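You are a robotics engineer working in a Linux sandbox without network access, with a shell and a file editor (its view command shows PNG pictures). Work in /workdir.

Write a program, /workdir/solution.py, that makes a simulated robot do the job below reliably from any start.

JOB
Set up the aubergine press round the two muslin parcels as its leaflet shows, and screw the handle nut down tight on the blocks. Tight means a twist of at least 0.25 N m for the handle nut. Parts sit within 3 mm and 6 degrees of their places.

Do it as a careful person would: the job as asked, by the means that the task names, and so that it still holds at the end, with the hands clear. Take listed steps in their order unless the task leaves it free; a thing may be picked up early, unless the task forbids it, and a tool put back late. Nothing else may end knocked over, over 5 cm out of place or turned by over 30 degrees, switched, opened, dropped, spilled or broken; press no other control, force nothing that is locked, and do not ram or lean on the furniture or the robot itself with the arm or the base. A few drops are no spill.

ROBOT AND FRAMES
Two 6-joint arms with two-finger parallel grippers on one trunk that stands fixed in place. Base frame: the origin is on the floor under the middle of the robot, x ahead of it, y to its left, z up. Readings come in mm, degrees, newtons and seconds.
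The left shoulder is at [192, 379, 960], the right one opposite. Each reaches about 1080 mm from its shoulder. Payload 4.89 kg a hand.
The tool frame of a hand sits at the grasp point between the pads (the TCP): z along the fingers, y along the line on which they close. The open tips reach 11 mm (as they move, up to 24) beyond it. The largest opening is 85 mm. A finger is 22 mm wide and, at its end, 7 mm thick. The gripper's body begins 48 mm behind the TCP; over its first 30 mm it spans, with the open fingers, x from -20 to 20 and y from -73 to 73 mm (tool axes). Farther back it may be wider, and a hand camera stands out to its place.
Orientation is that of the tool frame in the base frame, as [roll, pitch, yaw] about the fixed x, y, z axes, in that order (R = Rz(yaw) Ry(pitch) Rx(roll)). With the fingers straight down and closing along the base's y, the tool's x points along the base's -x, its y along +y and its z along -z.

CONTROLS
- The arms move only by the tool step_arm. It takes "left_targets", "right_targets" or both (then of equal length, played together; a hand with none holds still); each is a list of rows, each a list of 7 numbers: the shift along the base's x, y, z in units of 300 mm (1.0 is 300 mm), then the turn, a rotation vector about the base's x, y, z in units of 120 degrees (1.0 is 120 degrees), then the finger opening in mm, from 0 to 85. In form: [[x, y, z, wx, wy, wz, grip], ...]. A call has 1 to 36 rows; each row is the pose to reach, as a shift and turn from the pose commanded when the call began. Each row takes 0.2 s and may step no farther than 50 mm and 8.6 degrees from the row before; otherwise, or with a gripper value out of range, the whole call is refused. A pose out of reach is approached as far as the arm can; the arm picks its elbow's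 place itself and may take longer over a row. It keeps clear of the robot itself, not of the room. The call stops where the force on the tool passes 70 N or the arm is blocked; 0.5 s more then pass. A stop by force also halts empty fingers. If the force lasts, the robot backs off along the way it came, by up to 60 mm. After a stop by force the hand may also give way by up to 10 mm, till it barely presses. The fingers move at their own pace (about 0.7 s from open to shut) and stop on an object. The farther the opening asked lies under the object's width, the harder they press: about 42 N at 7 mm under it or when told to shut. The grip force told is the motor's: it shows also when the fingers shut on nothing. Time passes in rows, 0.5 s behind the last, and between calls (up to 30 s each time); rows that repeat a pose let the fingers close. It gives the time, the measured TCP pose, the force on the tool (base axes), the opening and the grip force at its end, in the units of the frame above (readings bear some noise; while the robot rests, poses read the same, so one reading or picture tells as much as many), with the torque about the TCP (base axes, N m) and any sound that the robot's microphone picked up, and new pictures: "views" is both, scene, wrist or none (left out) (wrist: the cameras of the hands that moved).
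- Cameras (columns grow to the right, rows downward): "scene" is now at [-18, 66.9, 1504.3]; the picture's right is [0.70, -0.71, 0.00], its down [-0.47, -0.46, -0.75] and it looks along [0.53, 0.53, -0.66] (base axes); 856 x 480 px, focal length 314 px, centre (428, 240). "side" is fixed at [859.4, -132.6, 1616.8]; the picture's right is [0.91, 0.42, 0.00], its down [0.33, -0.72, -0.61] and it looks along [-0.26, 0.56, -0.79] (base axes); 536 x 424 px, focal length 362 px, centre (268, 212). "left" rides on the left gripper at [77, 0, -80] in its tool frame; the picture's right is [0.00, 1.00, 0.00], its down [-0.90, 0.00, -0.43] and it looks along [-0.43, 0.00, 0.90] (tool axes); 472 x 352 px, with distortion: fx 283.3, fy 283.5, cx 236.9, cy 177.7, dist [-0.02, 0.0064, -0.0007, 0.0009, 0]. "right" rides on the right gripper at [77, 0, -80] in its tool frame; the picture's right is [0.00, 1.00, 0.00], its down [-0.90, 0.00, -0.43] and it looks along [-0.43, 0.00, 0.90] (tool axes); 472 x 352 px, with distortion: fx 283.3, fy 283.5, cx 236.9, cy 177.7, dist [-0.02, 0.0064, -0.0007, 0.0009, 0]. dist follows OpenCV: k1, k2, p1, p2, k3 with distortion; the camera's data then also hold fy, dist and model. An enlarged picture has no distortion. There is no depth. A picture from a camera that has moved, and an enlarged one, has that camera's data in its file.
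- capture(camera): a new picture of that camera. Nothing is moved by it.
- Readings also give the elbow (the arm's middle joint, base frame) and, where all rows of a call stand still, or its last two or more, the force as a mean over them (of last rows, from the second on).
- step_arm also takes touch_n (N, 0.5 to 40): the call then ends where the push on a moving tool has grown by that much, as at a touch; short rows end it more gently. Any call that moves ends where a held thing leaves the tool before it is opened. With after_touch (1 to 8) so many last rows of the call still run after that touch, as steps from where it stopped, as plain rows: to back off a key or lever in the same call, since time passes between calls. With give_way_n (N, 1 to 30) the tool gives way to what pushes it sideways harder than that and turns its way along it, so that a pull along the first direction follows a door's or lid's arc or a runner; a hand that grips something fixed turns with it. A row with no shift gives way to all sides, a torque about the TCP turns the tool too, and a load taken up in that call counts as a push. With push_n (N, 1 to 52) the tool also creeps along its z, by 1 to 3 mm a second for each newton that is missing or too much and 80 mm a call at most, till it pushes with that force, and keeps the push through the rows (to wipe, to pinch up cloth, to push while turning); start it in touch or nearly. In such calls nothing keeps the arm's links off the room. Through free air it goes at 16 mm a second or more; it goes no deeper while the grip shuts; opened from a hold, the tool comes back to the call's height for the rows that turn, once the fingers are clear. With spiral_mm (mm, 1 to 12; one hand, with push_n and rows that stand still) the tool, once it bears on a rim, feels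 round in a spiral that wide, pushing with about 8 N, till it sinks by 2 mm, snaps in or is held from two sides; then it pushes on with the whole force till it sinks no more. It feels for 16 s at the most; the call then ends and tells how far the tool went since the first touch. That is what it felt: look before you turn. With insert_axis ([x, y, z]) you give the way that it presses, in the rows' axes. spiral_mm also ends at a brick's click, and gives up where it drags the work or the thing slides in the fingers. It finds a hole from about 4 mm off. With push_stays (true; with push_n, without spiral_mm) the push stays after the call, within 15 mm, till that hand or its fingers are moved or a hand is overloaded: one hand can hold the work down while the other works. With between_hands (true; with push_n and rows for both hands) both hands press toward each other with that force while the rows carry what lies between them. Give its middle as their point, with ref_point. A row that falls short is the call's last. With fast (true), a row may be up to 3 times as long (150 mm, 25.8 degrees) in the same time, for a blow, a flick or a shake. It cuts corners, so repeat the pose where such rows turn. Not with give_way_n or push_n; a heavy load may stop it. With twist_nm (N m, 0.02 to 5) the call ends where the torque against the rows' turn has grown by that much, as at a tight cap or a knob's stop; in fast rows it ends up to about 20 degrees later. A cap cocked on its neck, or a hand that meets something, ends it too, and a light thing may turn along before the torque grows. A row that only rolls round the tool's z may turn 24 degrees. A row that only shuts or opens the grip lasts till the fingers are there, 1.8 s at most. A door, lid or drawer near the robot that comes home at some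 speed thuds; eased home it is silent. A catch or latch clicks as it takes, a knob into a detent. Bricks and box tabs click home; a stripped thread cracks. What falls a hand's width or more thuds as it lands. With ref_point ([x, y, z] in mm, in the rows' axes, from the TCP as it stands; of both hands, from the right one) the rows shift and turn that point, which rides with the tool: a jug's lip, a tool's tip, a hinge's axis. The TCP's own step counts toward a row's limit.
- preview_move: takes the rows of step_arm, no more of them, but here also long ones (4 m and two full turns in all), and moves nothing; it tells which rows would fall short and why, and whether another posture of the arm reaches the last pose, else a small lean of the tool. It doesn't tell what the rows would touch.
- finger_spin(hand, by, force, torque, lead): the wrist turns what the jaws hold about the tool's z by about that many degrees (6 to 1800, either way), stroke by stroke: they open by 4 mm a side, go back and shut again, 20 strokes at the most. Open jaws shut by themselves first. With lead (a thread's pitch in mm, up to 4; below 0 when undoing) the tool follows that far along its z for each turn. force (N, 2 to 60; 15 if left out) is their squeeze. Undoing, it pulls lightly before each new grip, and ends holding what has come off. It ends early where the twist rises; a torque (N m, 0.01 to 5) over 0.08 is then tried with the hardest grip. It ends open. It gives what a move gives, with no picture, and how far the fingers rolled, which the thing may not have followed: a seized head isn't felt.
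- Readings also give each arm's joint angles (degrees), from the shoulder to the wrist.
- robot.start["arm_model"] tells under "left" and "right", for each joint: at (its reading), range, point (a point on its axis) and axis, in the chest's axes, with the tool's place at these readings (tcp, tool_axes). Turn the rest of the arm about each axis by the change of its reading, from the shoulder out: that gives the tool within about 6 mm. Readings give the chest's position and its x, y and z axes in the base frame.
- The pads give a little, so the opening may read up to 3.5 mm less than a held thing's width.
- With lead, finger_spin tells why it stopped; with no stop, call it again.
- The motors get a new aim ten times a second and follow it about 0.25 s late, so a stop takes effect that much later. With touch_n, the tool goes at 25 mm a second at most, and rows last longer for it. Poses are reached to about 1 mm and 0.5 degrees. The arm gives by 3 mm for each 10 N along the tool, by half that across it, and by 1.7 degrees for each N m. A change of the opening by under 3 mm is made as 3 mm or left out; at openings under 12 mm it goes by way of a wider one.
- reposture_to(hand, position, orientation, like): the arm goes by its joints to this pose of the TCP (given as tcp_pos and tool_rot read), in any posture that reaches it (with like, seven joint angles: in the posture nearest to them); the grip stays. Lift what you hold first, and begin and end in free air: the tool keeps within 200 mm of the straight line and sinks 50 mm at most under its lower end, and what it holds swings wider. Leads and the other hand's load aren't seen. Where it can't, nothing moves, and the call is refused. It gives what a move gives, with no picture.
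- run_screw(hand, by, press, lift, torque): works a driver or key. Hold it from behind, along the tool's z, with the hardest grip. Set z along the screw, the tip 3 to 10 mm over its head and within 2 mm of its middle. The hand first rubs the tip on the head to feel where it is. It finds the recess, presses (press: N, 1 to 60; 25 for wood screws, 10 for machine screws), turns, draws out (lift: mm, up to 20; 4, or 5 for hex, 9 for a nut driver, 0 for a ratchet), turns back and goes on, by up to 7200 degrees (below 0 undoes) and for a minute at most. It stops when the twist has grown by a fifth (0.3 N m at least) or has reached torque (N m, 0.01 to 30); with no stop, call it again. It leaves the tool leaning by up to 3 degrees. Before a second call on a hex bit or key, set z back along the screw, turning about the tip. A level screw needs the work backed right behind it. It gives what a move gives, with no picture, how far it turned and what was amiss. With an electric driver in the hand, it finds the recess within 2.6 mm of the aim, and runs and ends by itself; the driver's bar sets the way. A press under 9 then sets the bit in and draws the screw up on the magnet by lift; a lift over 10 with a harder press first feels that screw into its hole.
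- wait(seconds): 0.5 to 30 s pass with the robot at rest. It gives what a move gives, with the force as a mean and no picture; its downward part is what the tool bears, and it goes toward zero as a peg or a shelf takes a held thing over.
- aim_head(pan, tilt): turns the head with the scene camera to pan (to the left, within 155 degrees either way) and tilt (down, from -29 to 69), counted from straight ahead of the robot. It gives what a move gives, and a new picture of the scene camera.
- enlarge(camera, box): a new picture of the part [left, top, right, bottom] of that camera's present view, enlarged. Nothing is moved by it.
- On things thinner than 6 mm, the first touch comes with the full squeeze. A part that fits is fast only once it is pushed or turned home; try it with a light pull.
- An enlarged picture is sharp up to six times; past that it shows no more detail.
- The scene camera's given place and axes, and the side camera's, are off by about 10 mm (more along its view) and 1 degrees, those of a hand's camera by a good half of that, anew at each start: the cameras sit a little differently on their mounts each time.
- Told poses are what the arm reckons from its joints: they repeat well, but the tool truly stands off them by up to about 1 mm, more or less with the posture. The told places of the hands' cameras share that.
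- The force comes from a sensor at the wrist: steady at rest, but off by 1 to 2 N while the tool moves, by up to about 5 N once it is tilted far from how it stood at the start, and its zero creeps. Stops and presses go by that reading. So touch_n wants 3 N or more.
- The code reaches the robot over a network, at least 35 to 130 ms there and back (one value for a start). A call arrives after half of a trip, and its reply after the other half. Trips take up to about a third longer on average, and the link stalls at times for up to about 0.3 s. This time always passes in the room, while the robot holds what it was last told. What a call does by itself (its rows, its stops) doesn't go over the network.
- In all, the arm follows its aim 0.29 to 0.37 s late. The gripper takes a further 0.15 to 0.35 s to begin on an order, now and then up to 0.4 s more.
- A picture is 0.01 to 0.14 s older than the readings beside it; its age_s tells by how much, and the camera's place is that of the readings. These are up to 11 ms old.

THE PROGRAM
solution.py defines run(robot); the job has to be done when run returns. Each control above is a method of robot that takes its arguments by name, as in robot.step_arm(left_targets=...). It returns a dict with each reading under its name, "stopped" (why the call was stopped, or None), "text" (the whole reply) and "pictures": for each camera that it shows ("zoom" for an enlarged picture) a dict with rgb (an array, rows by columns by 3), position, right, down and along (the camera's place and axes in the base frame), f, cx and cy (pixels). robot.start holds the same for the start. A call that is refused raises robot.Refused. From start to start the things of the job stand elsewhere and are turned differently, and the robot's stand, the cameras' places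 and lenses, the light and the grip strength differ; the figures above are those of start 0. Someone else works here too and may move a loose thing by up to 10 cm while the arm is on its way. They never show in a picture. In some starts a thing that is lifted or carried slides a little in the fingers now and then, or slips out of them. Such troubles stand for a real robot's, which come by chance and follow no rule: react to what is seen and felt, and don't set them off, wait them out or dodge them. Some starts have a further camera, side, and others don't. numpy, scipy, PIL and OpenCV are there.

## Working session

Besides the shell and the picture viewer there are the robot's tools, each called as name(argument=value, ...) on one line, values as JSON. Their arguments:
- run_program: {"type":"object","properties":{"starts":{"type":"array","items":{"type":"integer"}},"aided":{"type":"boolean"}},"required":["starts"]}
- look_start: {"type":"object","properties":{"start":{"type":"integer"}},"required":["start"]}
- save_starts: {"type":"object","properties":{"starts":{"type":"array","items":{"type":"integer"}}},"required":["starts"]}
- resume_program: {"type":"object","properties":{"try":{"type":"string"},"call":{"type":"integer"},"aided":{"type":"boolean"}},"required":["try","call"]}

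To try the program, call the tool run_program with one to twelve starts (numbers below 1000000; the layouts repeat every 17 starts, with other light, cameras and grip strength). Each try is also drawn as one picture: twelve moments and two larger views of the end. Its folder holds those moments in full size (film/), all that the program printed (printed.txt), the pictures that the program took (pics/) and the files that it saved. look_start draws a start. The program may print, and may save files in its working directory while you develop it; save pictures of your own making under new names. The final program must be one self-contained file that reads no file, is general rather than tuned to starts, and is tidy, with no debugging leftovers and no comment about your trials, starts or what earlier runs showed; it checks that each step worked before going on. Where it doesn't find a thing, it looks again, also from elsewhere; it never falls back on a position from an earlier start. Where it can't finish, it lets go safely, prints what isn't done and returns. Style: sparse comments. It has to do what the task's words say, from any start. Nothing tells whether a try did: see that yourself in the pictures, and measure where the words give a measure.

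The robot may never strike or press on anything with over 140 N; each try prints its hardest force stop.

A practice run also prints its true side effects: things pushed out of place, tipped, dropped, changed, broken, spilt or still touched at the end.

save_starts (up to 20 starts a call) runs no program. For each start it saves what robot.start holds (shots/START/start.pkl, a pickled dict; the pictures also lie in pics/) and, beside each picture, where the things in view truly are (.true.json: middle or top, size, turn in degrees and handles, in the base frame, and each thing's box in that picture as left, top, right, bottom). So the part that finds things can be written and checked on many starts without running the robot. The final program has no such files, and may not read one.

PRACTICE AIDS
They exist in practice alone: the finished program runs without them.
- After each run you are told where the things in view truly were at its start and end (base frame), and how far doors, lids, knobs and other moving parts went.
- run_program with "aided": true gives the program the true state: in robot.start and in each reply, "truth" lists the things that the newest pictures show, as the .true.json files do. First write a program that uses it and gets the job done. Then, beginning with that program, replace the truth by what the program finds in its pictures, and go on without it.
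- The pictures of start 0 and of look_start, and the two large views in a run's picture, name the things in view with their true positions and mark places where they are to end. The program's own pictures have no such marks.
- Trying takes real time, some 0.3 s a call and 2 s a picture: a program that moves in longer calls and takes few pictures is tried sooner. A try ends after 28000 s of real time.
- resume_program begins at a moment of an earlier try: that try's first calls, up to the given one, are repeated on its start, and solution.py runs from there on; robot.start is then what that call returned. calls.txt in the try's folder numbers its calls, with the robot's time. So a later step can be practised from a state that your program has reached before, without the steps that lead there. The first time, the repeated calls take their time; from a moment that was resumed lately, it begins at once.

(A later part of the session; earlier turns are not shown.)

```bash
cd /workdir; sed -n 276,604p src/f_job.py
```

```text
        doubted = self.loose if any(map(self.missing, KIT)) else self.things()
        known = [body for body in doubted if body.shape is shape and self.in_press(body)]
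        self.built = {k: body for k, body in self.built.items() if body not in known}
        self.loose = [body for body in self.loose if body not in known]
        places = [self.places(k)[0] for k, step in enumerate(STEPS) if step.shape is shape]
        tries = [Body(shape, pose) for pose in places + [body.pose for body in known]]
        tries += search(shape, views, self.pan.middle, 110, places[0][2, 3], count=KIT[shape].count + 1)
        ranked, found = [], []
        for body in tries:
            others = self.things() + [other for other in known if other.gap(body) > -1]
            fit(body, views, on_level(body, height=1, tilt=1), others, (3, 2, 1.5, 1))
            merit, expected = likeness(body, views, others), any(norm(body.middle - other.middle) < 4 for other in known)
            if merit > 0.22 and expected or merit > 0.36 and support(body, views, others) > 0.55:
                ranked.append((merit, body))
        for merit, body in sorted(ranked, key=lambda option: -option[0]):
            if all(body.gap(other) > -1 for other in found + self.things() if other.shape is shape):
                log("  in press", body, merit, *misfit(body, [min((p for k, s in enumerate(STEPS) if s.shape is shape for p in self.places(k)), key=lambda p: norm(p - body.pose))]))
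                found.append(body)
        return found[:self.missing(shape)]

    def review(self):
        """Works out afresh which of the topmost parts sit in their places; those that sit wrong count as loose."""
        views = self.views_of(self.pan.middle, apply(self.pan.pose, prism(arc(95), 0, 150)))
        first = min(k for k in range(len(STEPS) + 1) if k not in self.built)
        if len(views) < 2 or first == len(STEPS):
            return
        self.measure_pan(views)
        shape, found = STEPS[first].shape, self.sight_in_press(STEPS[first].shape, views)
        if first and not found:
            shape, found = STEPS[first - 1].shape, self.sight_in_press(STEPS[first - 1].shape, views)
        self.loose += found
        for body, k in product(found, [k for k, step in enumerate(STEPS) if step.shape is shape]):
            error = disorder(body, self.places(k))
            if error < 1 or error < 1.5 and not best_plan(self.ready, body, self.places(k), self.obstacles(body), Counter()):
                self.loose.remove(body)
                self.built[k] = body
        log("review", len(self.built), len(self.loose), view=views[0], bodies=found)
        self.adopt(self.slanted(views, self.pan.middle, 120), views)

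    def bare(self, points, views):
        """How much of the table under the points the views show bare."""
        table, other = bare_table(points * (1, 1, 0) + TABLE * UP, views, self.things())
        return table.sum() / max(table.sum() + other.sum(), 1)

    def press_moves(self):
        """Shifts that take the press to a free place on the bare table."""
        views, moves = self.views_of(self.pan.middle), []
        others = [body for body in self.loose + self.fixtures if not self.in_press(body)]
        for x, y in product(range(-60, 61, 15), range(-150, 81, 10)) if views else ():
            move = shift(*self.frame[:3, :3] @ (x, y, 0))
            pan = Body(PAN, move @ self.pan.pose)
            if (apply(inv(self.frame), pan.middle)[1] > 110 - FRONT and min(map(pan.gap, others)) > 8
                    and self.bare(apply(pan.pose, prism(arc(98), 0, 0)), views) > 0.93):
                moves.append(move)
        return moves

    def open_places(self, shape, reach):
        """Places with so much room round them: on the bare table near the pan, on a tray, or where such a part stood."""
        def roomy(grid, room):
            free = np.min([body.distance(grid) for body in self.obstacles()], axis=0) > room
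            return sorted(grid[free, :2], key=lambda p: norm(p - self.pan.middle[:2]) + 0.3 * norm(p))

        def bare(spot):
            points = np.vstack([prism(arc(r, 10) + spot, TABLE, TABLE) for r in (reach / 2, reach)])
            table, other = bare_table(points, self.views, self.things())
            return (table > 0).all() and other.sum() < 0.08 * table.sum()

        spots = [(*spot, TABLE) for spot in roomy(ground(self.pan.middle, 240, 20, TABLE + 10).reshape(-1, 3), reach + 15) if bare(spot)]
        floors = [apply(tray.pose, ground((0, 0), 100, 10, 10).reshape(-1, 3)) for tray in self.trays.values()]
        spots += [(*spot, TRAY) for spot in (roomy(np.vstack(floors), reach) if floors else ())]
        places = []
        for spot in spots:
            if all(norm(np.subtract(spot, place)) > 45 for place in places):
                places.append(spot)
        return places[:10] + [(*home.middle[:2], home.heights[0]) for home in self.homes if home.shape is shape]

    def stops(self, shape, *without):
        """Poses in which a part can stand upright for a while."""
        places = self.open_places(shape, norm((shape.corners - shape.middle)[:, :2], axis=1).max() + 12)
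        poses = [at(*place, yaw) @ shift(*-shape.middle[:2]) for place in places for yaw in range(0, 360, 30)]
        return [pose for pose in poses if min(map(Body(shape, pose).gap, self.obstacles(*without))) > 4]


# ---------------------------------------------------------------- the job

# The fingers may slip round the hub before the first aim is reached; all lie well over the 0.25 N m asked.
TWIST_AIMS = 0.46, 0.40, 0.37, 0.35, 0.33


class Job(Bench):
    def __init__(self, robot):
        super().__init__(robot)
        self.surveyed = self.tight = False
        self.doubts, self.shunned, self.pulls = [], Counter(), 0

    def goals(self, k):
        """The poses of step k's part.

        A parcel's leave a finger's room beside the other parcel, a block's run through the boards' seats.
        """
        shape, places = STEPS[k]
        if shape is PARCEL and 1 - k in self.built:
            inward = (inv(self.places(1 - k)[0]) @ self.built[1 - k].pose)[1, 3]
            places = [places[0] @ shift(y=np.clip(-inward, 0, 0.8))]
        if shape is BLOCK:
            seats = [apply(inv(self.pan.pose) @ board.pose, [(x, 24.6, 0) for x in (-SEAT_OFFSET, SEAT_OFFSET)])
                     for board in self.built.values() if board.shape is BOARD]
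            a, b = (pair[abs(pair[:, 0] - places[0][0, 3]).argmin()] for pair in seats)
            places = [at((a[0] + b[0]) / 2, 0, places[0][2, 3], heading(a - b) + yaw) for yaw in (-90, 90)]
        return [raised(self.pan.pose @ place, KIT[shape].entry.drop) for place in places]

    def options(self, k):
        """The parts for step k with their direct plans: fallen ones first, then those that leave the easiest ones."""
        shape, goals = STEPS[k].shape, self.goals(k)
        bodies = [body for body in self.loose if body.shape is shape]
        later = [j for j, step in enumerate(STEPS) if step.shape is shape and j != k and j not in self.built]
        taking = [strains(self.ready, shape, twins(body)).min(0) for body in bodies]
        setting = [strains(self.ready, shape, self.goals(j)).min(0) for j in later]
        costs = np.array([[min((a + b).min(), 10) for b in setting] for a in taking]).reshape(len(bodies), len(later))
        options = []
        for i, body in enumerate(bodies):
            rest = np.delete(costs, i, 0)
            plan = best_plan(self.ready, body, goals, self.hindrances(body), self.shunned)
            cost = rest[linear_sum_assignment(rest)].sum() + (plan.cost if plan else 14)
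            options.append(((upright(body), cost), body, plan))
        return [option[1:] for option in sorted(options, key=lambda option: option[0])]

    def hindrances(self, body):
        """What the hand must keep clear of with this part; the hoop is let go just above the staves."""
        return self.obstacles(body, *(other for other in self.built.values() if body.shape is HOOP and other.shape is STAVE))

    def set_part(self, k):
        """Sets step k's part, or brings one to where it can be set from."""
        shape = STEPS[k].shape
        if all(body.shape is not shape for body in self.loose):
            self.seek(self.pan.middle)
        options = self.options(k)
        for body, direct in options:
            plan = direct or relay_plan(self.ready, body, self.stops(shape, body), self.goals(k), self.hindrances(body), self.shunned)
            if plan is not None:
                log("plan", k, plan.body, plan.arm.name, lean(plan.grasp.pose), plan.grasp.width, plan.opening, plan.cost, "direct" if direct else "RELAY %s" % plan.goal[:2, 3])
                self.shunned[plan.arm, id(plan.grasp)] += 1
                self.take(plan)
                return self.deliver(plan, k if direct else None)
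            if not upright(body) and self.rescue(body, k):
                return
        self.doubts.append(self.pan.middle)
        if not any(self.rescue(body, k) for body, _ in options if upright(body)):
            self.doubts += [body.middle for body, _ in options[:2]]
            self.loose = [body for body in self.loose if upright(body) or body.shape is not shape]
            self.refuted.clear()
            self.start_afresh()
            raise DeadEnd(f"no {shape.name} can be brought to its place")

    def start_afresh(self):
        self.shunned.clear()
        self.searched = False

    def rescue(self, body, k):
        """Gets a fallen part to step k's place, or else upright, or at least into the open; False if there is no way."""
        others = self.obstacles(body)
        spots = apply(self.frame, list(product(range(-240, 241, 80), (-110, -30), (120, 200))))
        direct = passing_plans(self.ready, body, self.goals(k), spots, others, self.shunned)
        first, second = (direct or passing_plans(self.ready, body, self.stops(body.shape, body), spots, others, self.shunned)
                         or (next(rescues(self.ready, body, others, self.shunned), None), None))
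        if first is None:
            return body.heights[0] < TRAY + 10 and (self.draw_out(body) or self.make_room(body))
        log("rescue", body, body.pose[2, 2], first.arm.name, lean(body.pose @ first.grasp.pose), first.grasp.width, first.opening, *([] if second is None else ["PASS", bool(direct), second.start[:3, 3], lean(second.start @ second.grasp.pose), second.grasp.width, second.goal[:3, 3]]))
        self.take(first)
        if second is None:
            self.put_aside(first.arm)
        else:
            self.pass_on(first.arm, second)
            self.deliver(second, k if direct else None)
        return True

    def deliver(self, plan, k):
        """Brings the held part to the plan's goal: step k's place, or else a stop."""
        if k is None:
            self.set_down(plan.arm, plan.goal)
        else:
            self.put(plan.arm, k, plan.goal)

    def pass_on(self, giver, plan):
        """Hands the held part to the other arm."""
        taker, grasp = plan.arm, plan.grasp
        giver.travel(plan.start @ inv(giver.load.pose), self.obstacles())
        taker.travel(giver.held.pose @ grasp.pose @ shift(z=-PASS_BACK), self.obstacles() + giver.bulk, plan.opening)
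        self.check_hold(giver, giver.look(self.around_load(giver)))
        grip = giver.held.pose @ grasp.pose
        taker.move(grip @ shift(z=-PASS_BACK), grip, length=5, touch_n=6)
        arrived = norm((taker.pose - grip)[:3, 3]) < 4
        if arrived:
            taker.grip(grasp.width - 8)
        log("pass", untwist(inv(grip) @ taker.pose), taker.width, taker.force, taker.stopped, view=taker.look(), bodies=[giver.held])
        passed = arrived and taker.gripping and abs(taker.width + 0.5 - grasp.width) < 3
        if passed:
            taker.load, taker.slid, giver.load = Body(giver.load.shape, inv(taker.pose) @ giver.held.pose), 0.0, None
        idle = giver if passed else taker
        idle.grip(giver.width + 8 if passed else plan.opening)
        idle.move(idle.pose @ shift(z=-PASS_BACK), length=10)
        self.park(idle)
        if not passed:
            raise Trouble(f"the {giver.load.shape.name} can't be handed over")

    def draw_out(self, body):
        """Slides a part to where it can be pinched, with the shut fingertips on its top; False if there is no way."""
        others = self.obstacles(body)

        def merit(move):
            moved = Body(body.shape, shift(*move) @ body.pose)
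            edge = apply(inv(self.frame), moved.middle)[1] + FRONT - 60
            bare = self.bare(apply(moved.pose, body.shape.core), self.views) if body.heights[0] < TRAY - 2 else 0
            return (min(moved.gap(other, 50) for other in others) + 8 * min(edge, 0) + 120 * bare - norm(move) / 10
                    - 20 * self.shunned[patch(body.pose), tuple(move)])

        def frees(move):
            return any(rescues(self.ready, Body(body.shape, shift(*move) @ body.pose), others, Counter()))

        moves = sorted(slides(body, others), key=merit, reverse=True)
        drag = next(drags(self.ready, body, filter(frees, moves), others), None)
        if drag is None:
            return False
        arm, pose, move = drag
        self.shunned[patch(body.pose), tuple(move)] += 1
        self.employ(arm)
        arm.travel(raised(pose, 40), self.obstacles(), opening=0)
        self.loose.remove(body)
        self.doubts.append(body.middle + np.r_[move, 0] / 2)
        arm.lower(raised(pose, -5), 40, slow=14, touch=4)
        log("draw", body, move, arm.name, lean(pose), (arm.pose - pose)[:3, 3], arm.force, arm.stopped)
        pressed = raised(arm.pose, -2.5)
        arm.move(pressed, shift(*move * (1 + 3 / norm(move))) @ pressed, length=4, touch_n=20)
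        log("drawn", (arm.pose - pose)[:3, 3], arm.force, arm.stopped)
        arm.rise(60)
        return True

    def make_room(self, body):
        """Takes the press a little away from a part beside it; False if that gains nothing."""
        def gap(move):
            return Body(PAN, move @ self.pan.pose).gap(body, 100)

        if gap(np.eye(4)) > 60:
            return False
        moves = [move for move in self.press_moves() if self.bend_over(move @ self.pan.pose) > 30]
        move = max(moves, key=gap, default=np.eye(4))
        if gap(move) < gap(np.eye(4)) + 25 or not self.carry_press(move):
            return False
        self.doubts.insert(0, body.middle)
        return True

    def take(self, plan):
        arm, body, grasp = plan.arm, plan.body, plan.grasp
        body.pose, others = plan.start, self.things(body)

        def look(*offsets):
            view, before = arm.look(apply(body.pose, body.shape.corners)), body.middle
            tries = [Body(body.shape, shift(*offset) @ body.pose) for offset in ((0, 0), *offsets)]
            sure, seen = best_fit(tries, [view], on_level, others, (3, 2, 1.5, 1, 1))
            body.pose = seen.pose
            log("look", body, body.middle - before, sure, view=view, bodies=[body])
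            return sure, norm(body.middle - before)

        def give_up():
            arm.rise(60)
            self.loose.remove(body)
            raise Lost(body)

        self.shunned[patch(body.pose @ grasp.pose)] += 1
        self.employ(arm)
        arm.travel(approach(body, body.pose @ grasp.pose, grasp.width), self.obstacles(), plan.opening)
        first, _ = look(*arc(4, 4))
        if first < (0.45 if body.shape is PARCEL and not upright(body) else 0.6):
            give_up()
        target = body.pose @ grasp.pose
        arm.lower(raised(target, -1.0 if body.shape is BOARD else 0), (arm.pose - target)[2, 3] - 10, way=way_up(target))
        log("down", untwist(inv(target) @ arm.pose), arm.force, arm.stopped)
        if upright(body):
            deep = (arm.pose - target)[2, 3] < (2.5 if body.shape in (BOARD, HOOP) else 5)
        else:
            if arm.stopped:
                arm.rise(1)
            deep = bite(body, arm.pose, grasp.width) > 0.45 * bite(body, target, grasp.width)
            log("bite", bite(body, arm.pose, grasp.width), bite(body, target, grasp.width))
        second, moved = look()
        if second < 0.6 * first or moved > 3 or not deep:
            give_up()
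        arm.grip(grasp.width - 8)
        log("grip", arm.width, arm.squeeze, arm.force)
        if not arm.gripping or abs(arm.width + 0.5 - grasp.width) > 3:
            arm.grip(plan.opening)
            give_up()
        self.loose.remove(body)
        arm.load, arm.slid = Body(body.shape, inv(arm.pose) @ body.pose), 0.0
        arm.rise(60)
        self.check_hold(arm, arm.look(self.around_load(arm)))

    def around_load(self, arm):
        corners = apply(arm.held.pose, arm.load.shape.corners)
        return np.vstack([corners, corners - 10 * UP])

    def check_hold(self, arm, view, others=()):
        """Measures how the part lies in the fingers now, and whether it has slid down in them."""
        if not arm.gripping:
            raise Trouble(f"the {arm.load.shape.name} slipped out")
        body = arm.held
        pose = slipped(body, arm.pose, view, np.arange(-arm.slid, 26 - arm.slid, 1.3), others)
        body.pose = body.pose if pose is None else pose
        rolled = [Body(PARCEL, body.pose @ turn(z=yaw)) for yaw in (-9, -6, -3, 3, 6, 9) if body.shape is PARCEL]
        firm = body if pose is None else None
        _, body = best_fit([body, *rolled], [view], lambda b: in_fingers(b, arm.pose, *((0.2, 0.3) if b is firm else (1, 1))),
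                           others, (2, 1.5, 1, 0.8), 0.08)
        arm.slid = max(0.0, arm.slid + (arm.held.middle - body.middle)[2])
        log("hold", untwist(inv(arm.held.pose) @ body.pose), support(body, [view], others), arm.width, np.array(slipped.info[0]), *slipped.info[1:], *["SLID"] * (pose is not None), view=view, bodies=[body])
        arm.load.pose = inv(arm.pose) @ body.pose

    def let_go(self, arm):
        body = arm.held
        arm.grip(arm.width + (3.3 if body.shape is PARCEL else RELEASE))
        arm.load = None
        arm.rise(60)
        return body

    def set_down(self, arm, goal, anyhow=False):
        """Stands the held part on the table or a tray; anyhow lets it go at whatever height it touches."""
        arm.travel(raised(goal @ inv(arm.load.pose), 55), self.obstacles())
        self.check_hold(arm, arm.look(self.around_load(arm)))
        arm.lower(raised(goal @ inv(arm.load.pose), -8 - arm.slid), 50, slow=20, touch=5)
        log("set_down", untwist(inv(goal) @ arm.held.pose), arm.force, arm.stopped)
```

```bash
cd /workdir; cat src/a_shapes.py
```

```text
"""Sets up the aubergine press in the leaflet's order and tightens its handle nut.

Lengths are in mm, angles in degrees, poses are 4x4 matrices in the base frame.
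"""
from collections import Counter, namedtuple
from functools import cached_property, lru_cache
from itertools import islice, product

import cv2
import numpy as np
from numpy.linalg import inv, norm
from scipy.ndimage import gaussian_filter, maximum_filter
from scipy.optimize import least_squares, linear_sum_assignment
from scipy.spatial import ConvexHull
from scipy.spatial.transform import Rotation

TABLE, TRAY = 740.0, 745.0
HANDS = ("left", "right")
UP = np.array([0.0, 0.0, 1.0])


class Trouble(Exception):
    """A step went wrong; it may be tried again after a fresh look at the spot."""

    def __init__(self, message, spot=None):
        super().__init__(message)
        self.spot = spot


class DeadEnd(Trouble):
    pass


class Lost(Trouble):
    def __init__(self, body):
        super().__init__(f"the {body.shape.name} isn't where it was", body.middle)


# ---------------------------------------------------------------- poses

def shift(x=0.0, y=0.0, z=0.0):
    pose = np.eye(4)
    pose[:3, 3] = x, y, z
    return pose


def turn(x=0.0, y=0.0, z=0.0):
    pose = np.eye(4)
    pose[:3, :3] = Rotation.from_rotvec([x, y, z], degrees=True).as_matrix()
    return pose


def at(x, y, z, yaw=0.0):
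    return shift(x, y, z) @ turn(z=yaw)


def twist(six):
    return shift(*six[:3]) @ turn(*six[3:])


def untwist(pose):
    return np.r_[pose[:3, 3], Rotation.from_matrix(pose[:3, :3]).as_rotvec(degrees=True)]


def apply(pose, points):
    return np.asarray(points, float) @ pose[:3, :3].T + pose[:3, 3]


def raised(pose, height):
    return shift(z=height) @ pose


def wrap(angle, period=360.0):
    return (angle + period / 2) % period - period / 2


def heading(vector):
    return np.degrees(np.arctan2(vector[1], vector[0]))


def lean(pose):
    return np.degrees(np.arccos(min(1.0, abs(pose[2, 2]))))


DOWN = turn(y=180)


# ---------------------------------------------------------------- shapes

def line(a, b, faces=(UP, UP), smooth=False, step=3.0):
    """Edge samples; a row holds point, tangent, both face normals and a flag for rounded edges."""
    a, b = np.array(a, float), np.array(b, float)
    count = int(np.clip(round(norm(b - a) / step), 1, 24))
    points = a + np.outer((np.arange(count) + 0.5) / count, b - a)
    return np.c_[points, np.tile(np.r_[(b - a) / norm(b - a), faces[0], faces[1], smooth], (count, 1))]


def arc(radius, count=24, start=0.0, end=360.0):
    angles = np.radians(np.linspace(start, end, count, endpoint=end - start < 360))
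    return radius * np.c_[np.cos(angles), np.sin(angles)]


def rectangle(x0, x1, y0, y1):
    return np.array([(x0, y0), (x1, y0), (x1, y1), (x0, y1)], float)


def outline(corners, z):
    return np.vstack([line((*a, z), (*b, z)) for a, b in zip(corners, np.roll(corners, -1, 0))])


def circle(radius, z, face=1, wall=0):
    """The round edge between a level face that looks up or down and a wall that looks out or in."""
    count = int(np.clip(2 * radius, 16, 96))
    edges = outline(arc(radius / np.cos(np.pi / count), count), z)
    edges[:, 6:9], edges[:, 9:12] = face * UP, wall * edges[:, :3] * (1, 1, 0) / radius
    return edges


def prism(corners, z0, z1):
    return np.array([(x, y, z) for x, y in corners for z in (z0, z1)])


def box(x0, x1, y0, y1, z0, z1):
    return prism(rectangle(x0, x1, y0, y1), z0, z1)


def segment(radius, flat, trim=0.0):
    """A disc's part beyond y = flat, with its two tips cut off by trim."""
    start = np.degrees(np.arcsin(flat / radius)) + trim
    corners = arc(radius, 17, start, 180 - start)
    return np.vstack([corners, [(x, flat) for x in corners[[-1, 0], 0]]]) if trim else corners


def moved_edges(pose, edges):
    vectors = edges[:, 3:12].reshape(-1, 3, 3) @ pose[:3, :3].T
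    return np.c_[apply(pose, edges[:, :3]), vectors.reshape(-1, 9), edges[:, 12]]


def convex(points):
    """Face planes and edge samples of the points' convex hull."""
    hull = ConvexHull(points)
    edges = []
    for i, neighbours in enumerate(hull.neighbors):
        for k, j in enumerate(neighbours):
            faces = hull.equations[[i, j], :3]
            if j > i and faces[0] @ faces[1] < 0.9999:
                a, b = points[np.delete(hull.simplices[i], k)]
                edges.append(line(a, b, faces, faces[0] @ faces[1] > 0.68))
    return np.unique(hull.equations.round(4) + 0.0, axis=0), np.vstack(edges)


class Shape:
    """A union of convex pieces, with the edges that a camera can find on it.

    It looks the same after a turn by period; tint is its colour's difference from the table's.
    """

    def __init__(self, name, pieces, edges=None, marks=(), period=360, tint=None):
        planes, own = zip(*map(convex, pieces))
        self.name, self.period, self.tint = name, period, tint
        self.planes = np.vstack(planes)
        self.first = np.cumsum([0] + [len(p) for p in planes[:-1]])
        self.corners = np.vstack(pieces)
        self.points = np.vstack([self.corners] + [e[:, :3] for e in own] + [p.mean(0) for p in pieces])
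        self.edges = np.vstack([*(own if edges is None else edges), *marks])
        self.middle = (self.corners.min(0) + self.corners.max(0)) / 2
        self.radius = norm(self.corners - self.middle, axis=1).max()

    @cached_property
    def core(self):
        """Points spread through the shape's inside."""
        points = np.random.default_rng(0).uniform(self.corners.min(0), self.corners.max(0), (3000, 3))
        return points[self.distance(points) < -1][:40]

    def distance(self, points):
        heights = points @ self.planes[:, :3].T + self.planes[:, 3]
        return np.maximum.reduceat(heights, self.first, axis=1).min(1)

    def hides(self, points, eye):
        near = points @ self.planes[:, :3].T + self.planes[:, 3] + 0.25
        rate = self.planes[:, :3] @ eye + self.planes[:, 3] + 0.25 - near + 1e-9
        cross = -near / rate
        enter = np.maximum.reduceat(np.where(rate < 0, cross, 0), self.first, axis=1)
        leave = np.minimum.reduceat(np.where(rate > 0, cross, 1), self.first, axis=1)
        return (np.maximum(enter, 0) < np.minimum(leave, 1)).any(1)


class Body:
    def __init__(self, shape, pose):
        self.shape, self.pose = shape, pose

    @property
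    def middle(self):
        return apply(self.pose, self.shape.middle)

    @property
    def heights(self):
        z = apply(self.pose, self.shape.corners)[:, 2]
        return z.min(), z.max()

    def distance(self, points):
        return self.shape.distance(apply(inv(self.pose), points))

    def overlap(self, others):
        """The share of the body that lies inside the others."""
        core = apply(self.pose, self.shape.core)
        return np.any([other.distance(core) < 0 for other in others], axis=0).mean()

    def gap(self, other, limit=30.0):
        """A lower bound of the distance between two bodies, at most limit."""
        gap = limit
        if norm(self.middle - other.middle) < self.shape.radius + other.shape.radius + limit:
            for a, b in ((self, other), (other, self)):
                points = apply(inv(a.pose) @ b.pose, b.shape.points)
                low, high = a.shape.corners.min(0) - limit, a.shape.corners.max(0) + limit
                points = points[((points > low) & (points < high)).all(1)]
                if len(points):
                    gap = min(gap, a.shape.distance(points).min())
        return gap


# Heights over the pan's foot, and the radii of the slots and of the blocks' seats.
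SLOT_FLOOR, PLATFORM, SPINDLE_TOP = 11.5, 25.5, 146.0
SLOT_RADIUS, SEAT_OFFSET = 54.25, 17.6


def pan_shape():
    spindle = prism(arc(5.9), PLATFORM, SPINDLE_TOP - 1)
    slot = np.vstack([outline(rectangle(47.6, 60.9, -16.7, 16.7), PLATFORM),
                      line((64.3, -16.7, PLATFORM), (64.3, 16.7, PLATFORM)),
                      line((64.3, 16.7, PLATFORM), (57.3, 33.7, PLATFORM))])
    rod = convex(spindle)[1]
    edges = [moved_edges(turn(z=a), slot) for a in range(0, 360, 45)]
    edges += [circle(86.3, 26.8), rod[(rod[:, 12] > 0) & (rod[:, 2] > 40)]]
    edges += [line((-45, y, PLATFORM + 7), (45, y, PLATFORM + 7)) for y in (-2.9, 2.9)]
    return Shape("pan", [prism(arc(86.5), 0, PLATFORM), box(-45, 45, -3, 3, PLATFORM, PLATFORM + 7),
                         spindle, box(-11, 11, -103, -86, 16, PLATFORM)], edges, period=45, tint=(78, -14))


def hoop_shape():
    pieces = [prism(np.vstack([arc(inner, 2, a, a + 22.5), arc(67, 2, a, a + 22.5)]), low, 19)
              for a in np.arange(0, 360, 22.5) for inner, low in ((52, 14), (64, 0))]
    edges = [circle(66.1, 19, 1, 1), circle(51.4, 19, 1, -1), circle(66.8, 0, -1, 1)]
    return Shape("hoop", pieces, edges, period=5, tint=(10, -9))


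def nut_shape():
    ball = np.vstack([prism(arc(7.5 * np.cos(a), 12), -7.5 * np.sin(a), 7.5 * np.sin(a)) for a in (0.3, 0.8, 1.3)])
    bar = apply(shift(z=26) @ turn(y=90), prism(arc(5, 16), -43, 43))
    flange = np.vstack([prism(arc(28, 32), 0, 3), prism(arc(14, 32), 0, 8)])
    hub = prism(arc(14, 32), 0, 36.5)
    return Shape("handle nut", [hub, flange, bar, ball + (48, 0, 26), ball + (-48, 0, 26)],
                 marks=[circle(6.1, 36.5)], period=180, tint=(78, -14))


def parcel_shape():
    layers = ((4.4, 0), (1.3, 1.3), (0, 4.4), (0, 49.4), (0.75, 51.1), (2.5, 51.9))
    points = [(x, y, z) for inset, z in layers for x, y in segment(43.2 - inset, 7.6 + inset, 9.7)]
    return Shape("parcel", [np.array(points)], tint=(18, -21))


def tray_shape(a, b, racks=()):
    """A tray's rim and its slotted racks, without its floor."""
    pieces = [box(-a, a, y, y + 5, 0, 10) for y in (-b, b - 5)] + [box(x, x + 5, -b, b, 0, 10) for x in (-a, a - 5)]
    for y in racks:
        pieces += [box(-114.5, 114.5, y + side, y + side + 5, 5, 19) for side in (-11.7, 6.7)]
        pieces += [box(max(x - 13, -114.5), min(x + 13, 114.5), y - 11.7, y + 11.7, 5, 19) for x in range(-120, 121, 60)]
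    edges = convex(box(-a, a, -b, b, 0, 10))[1]
    edges[:, 12] = True
    return Shape("tray", pieces, [edges[edges[:, 5] == 0]])


TRAYS = tray_shape(134, 159, (45, 115)), tray_shape(129, 149)
PAN, HOOP, NUT, PARCEL = pan_shape(), hoop_shape(), nut_shape(), parcel_shape()
STAVE = Shape("stave", [box(-16, 16, -6, 6, 0, 100)], period=180, tint=(31, -42))
BLOCK = Shape("block", [box(-10, 10, -36, 36, 0, 24)], period=180, tint=(50, -39))
BOARD = Shape("half board", [prism(segment(45.6, 7.6), 0, 9.5), box(-32, 32, 18.6, 30.6, 9.5, 22)]
              + [box(a, b, 18.6, 30.6, 22, 26) for a, b in ((-32, -29), (-6.2, 6.2), (29, 32))], tint=(29, -44))
LEAFLET = Shape("leaflet", [np.array([(x, y, z) for x in (-218, 218) for y, z in ((-4, 0), (148, 268), (200, 0))], float)])
# What bounds the table, in a frame over its middle line, FRONT behind its front edge.
HALF_WIDTH, FRONT = 665, 190
ROOM = Shape("room", [box(HALF_WIDTH, 900, -1500, 800, -700, 1500), box(-900, -HALF_WIDTH, -1500, 800, -700, 400),
                      box(-900, 900, 480, 800, -700, 1500), box(-700, 700, 300, 500, 0, 160)])
PARKED_ARM = Shape("parked arm", [box(-60, 170, -60, 60, -320, 20)])


def tip_reach(opening):
    """How far the fingertips stand beyond the TCP."""
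    return 11 + 0.925 * (np.sqrt(57.15 ** 2 - (opening / 2 - 4.9) ** 2) - 43.05)


@lru_cache(maxsize=None)
def gripper(opening):
    half, tip = opening / 2, tip_reach(opening)
    knee = 68 + 0.06 * opening
    links = [(11, rectangle(half, half + 6.7, tip - 37.5, tip)),
             (8, rectangle(half + 6.5, half + 12.5, tip - 40, tip - 6)),
             (13.5, np.array([(1.5, -38), (13, -38), (30, -46), (33, -52), (24, -58), (1.5, -48)]) + (half, tip)),
             (15, [(half + 33, tip - 50), (half + 20, tip - 56), (38, -95), (knee, -68 - opening / 4), (knee, -100)]),
             (19.5, [(half + 2, tip - 41), (half + 14, tip - 41), (half + 14, tip - 49), (7, -77), (19, -77)])]
    pieces = [np.array([(x, side * y, z) for x in (-width, width) for y, z in corners], float)
              for side in (-1, 1) for width, corners in links]
    pieces += [box(-20, 20, -40, 40, -98, -48), prism(arc(44, 8), -200, -95),
               box(-60, -36, -20, 20, -122, -78), box(60, 104, -18, 18, -113, -70)]
    shape = Shape("gripper", pieces)
    shape.fingers = Shape("fingers", pieces[:11])
    return shape
```

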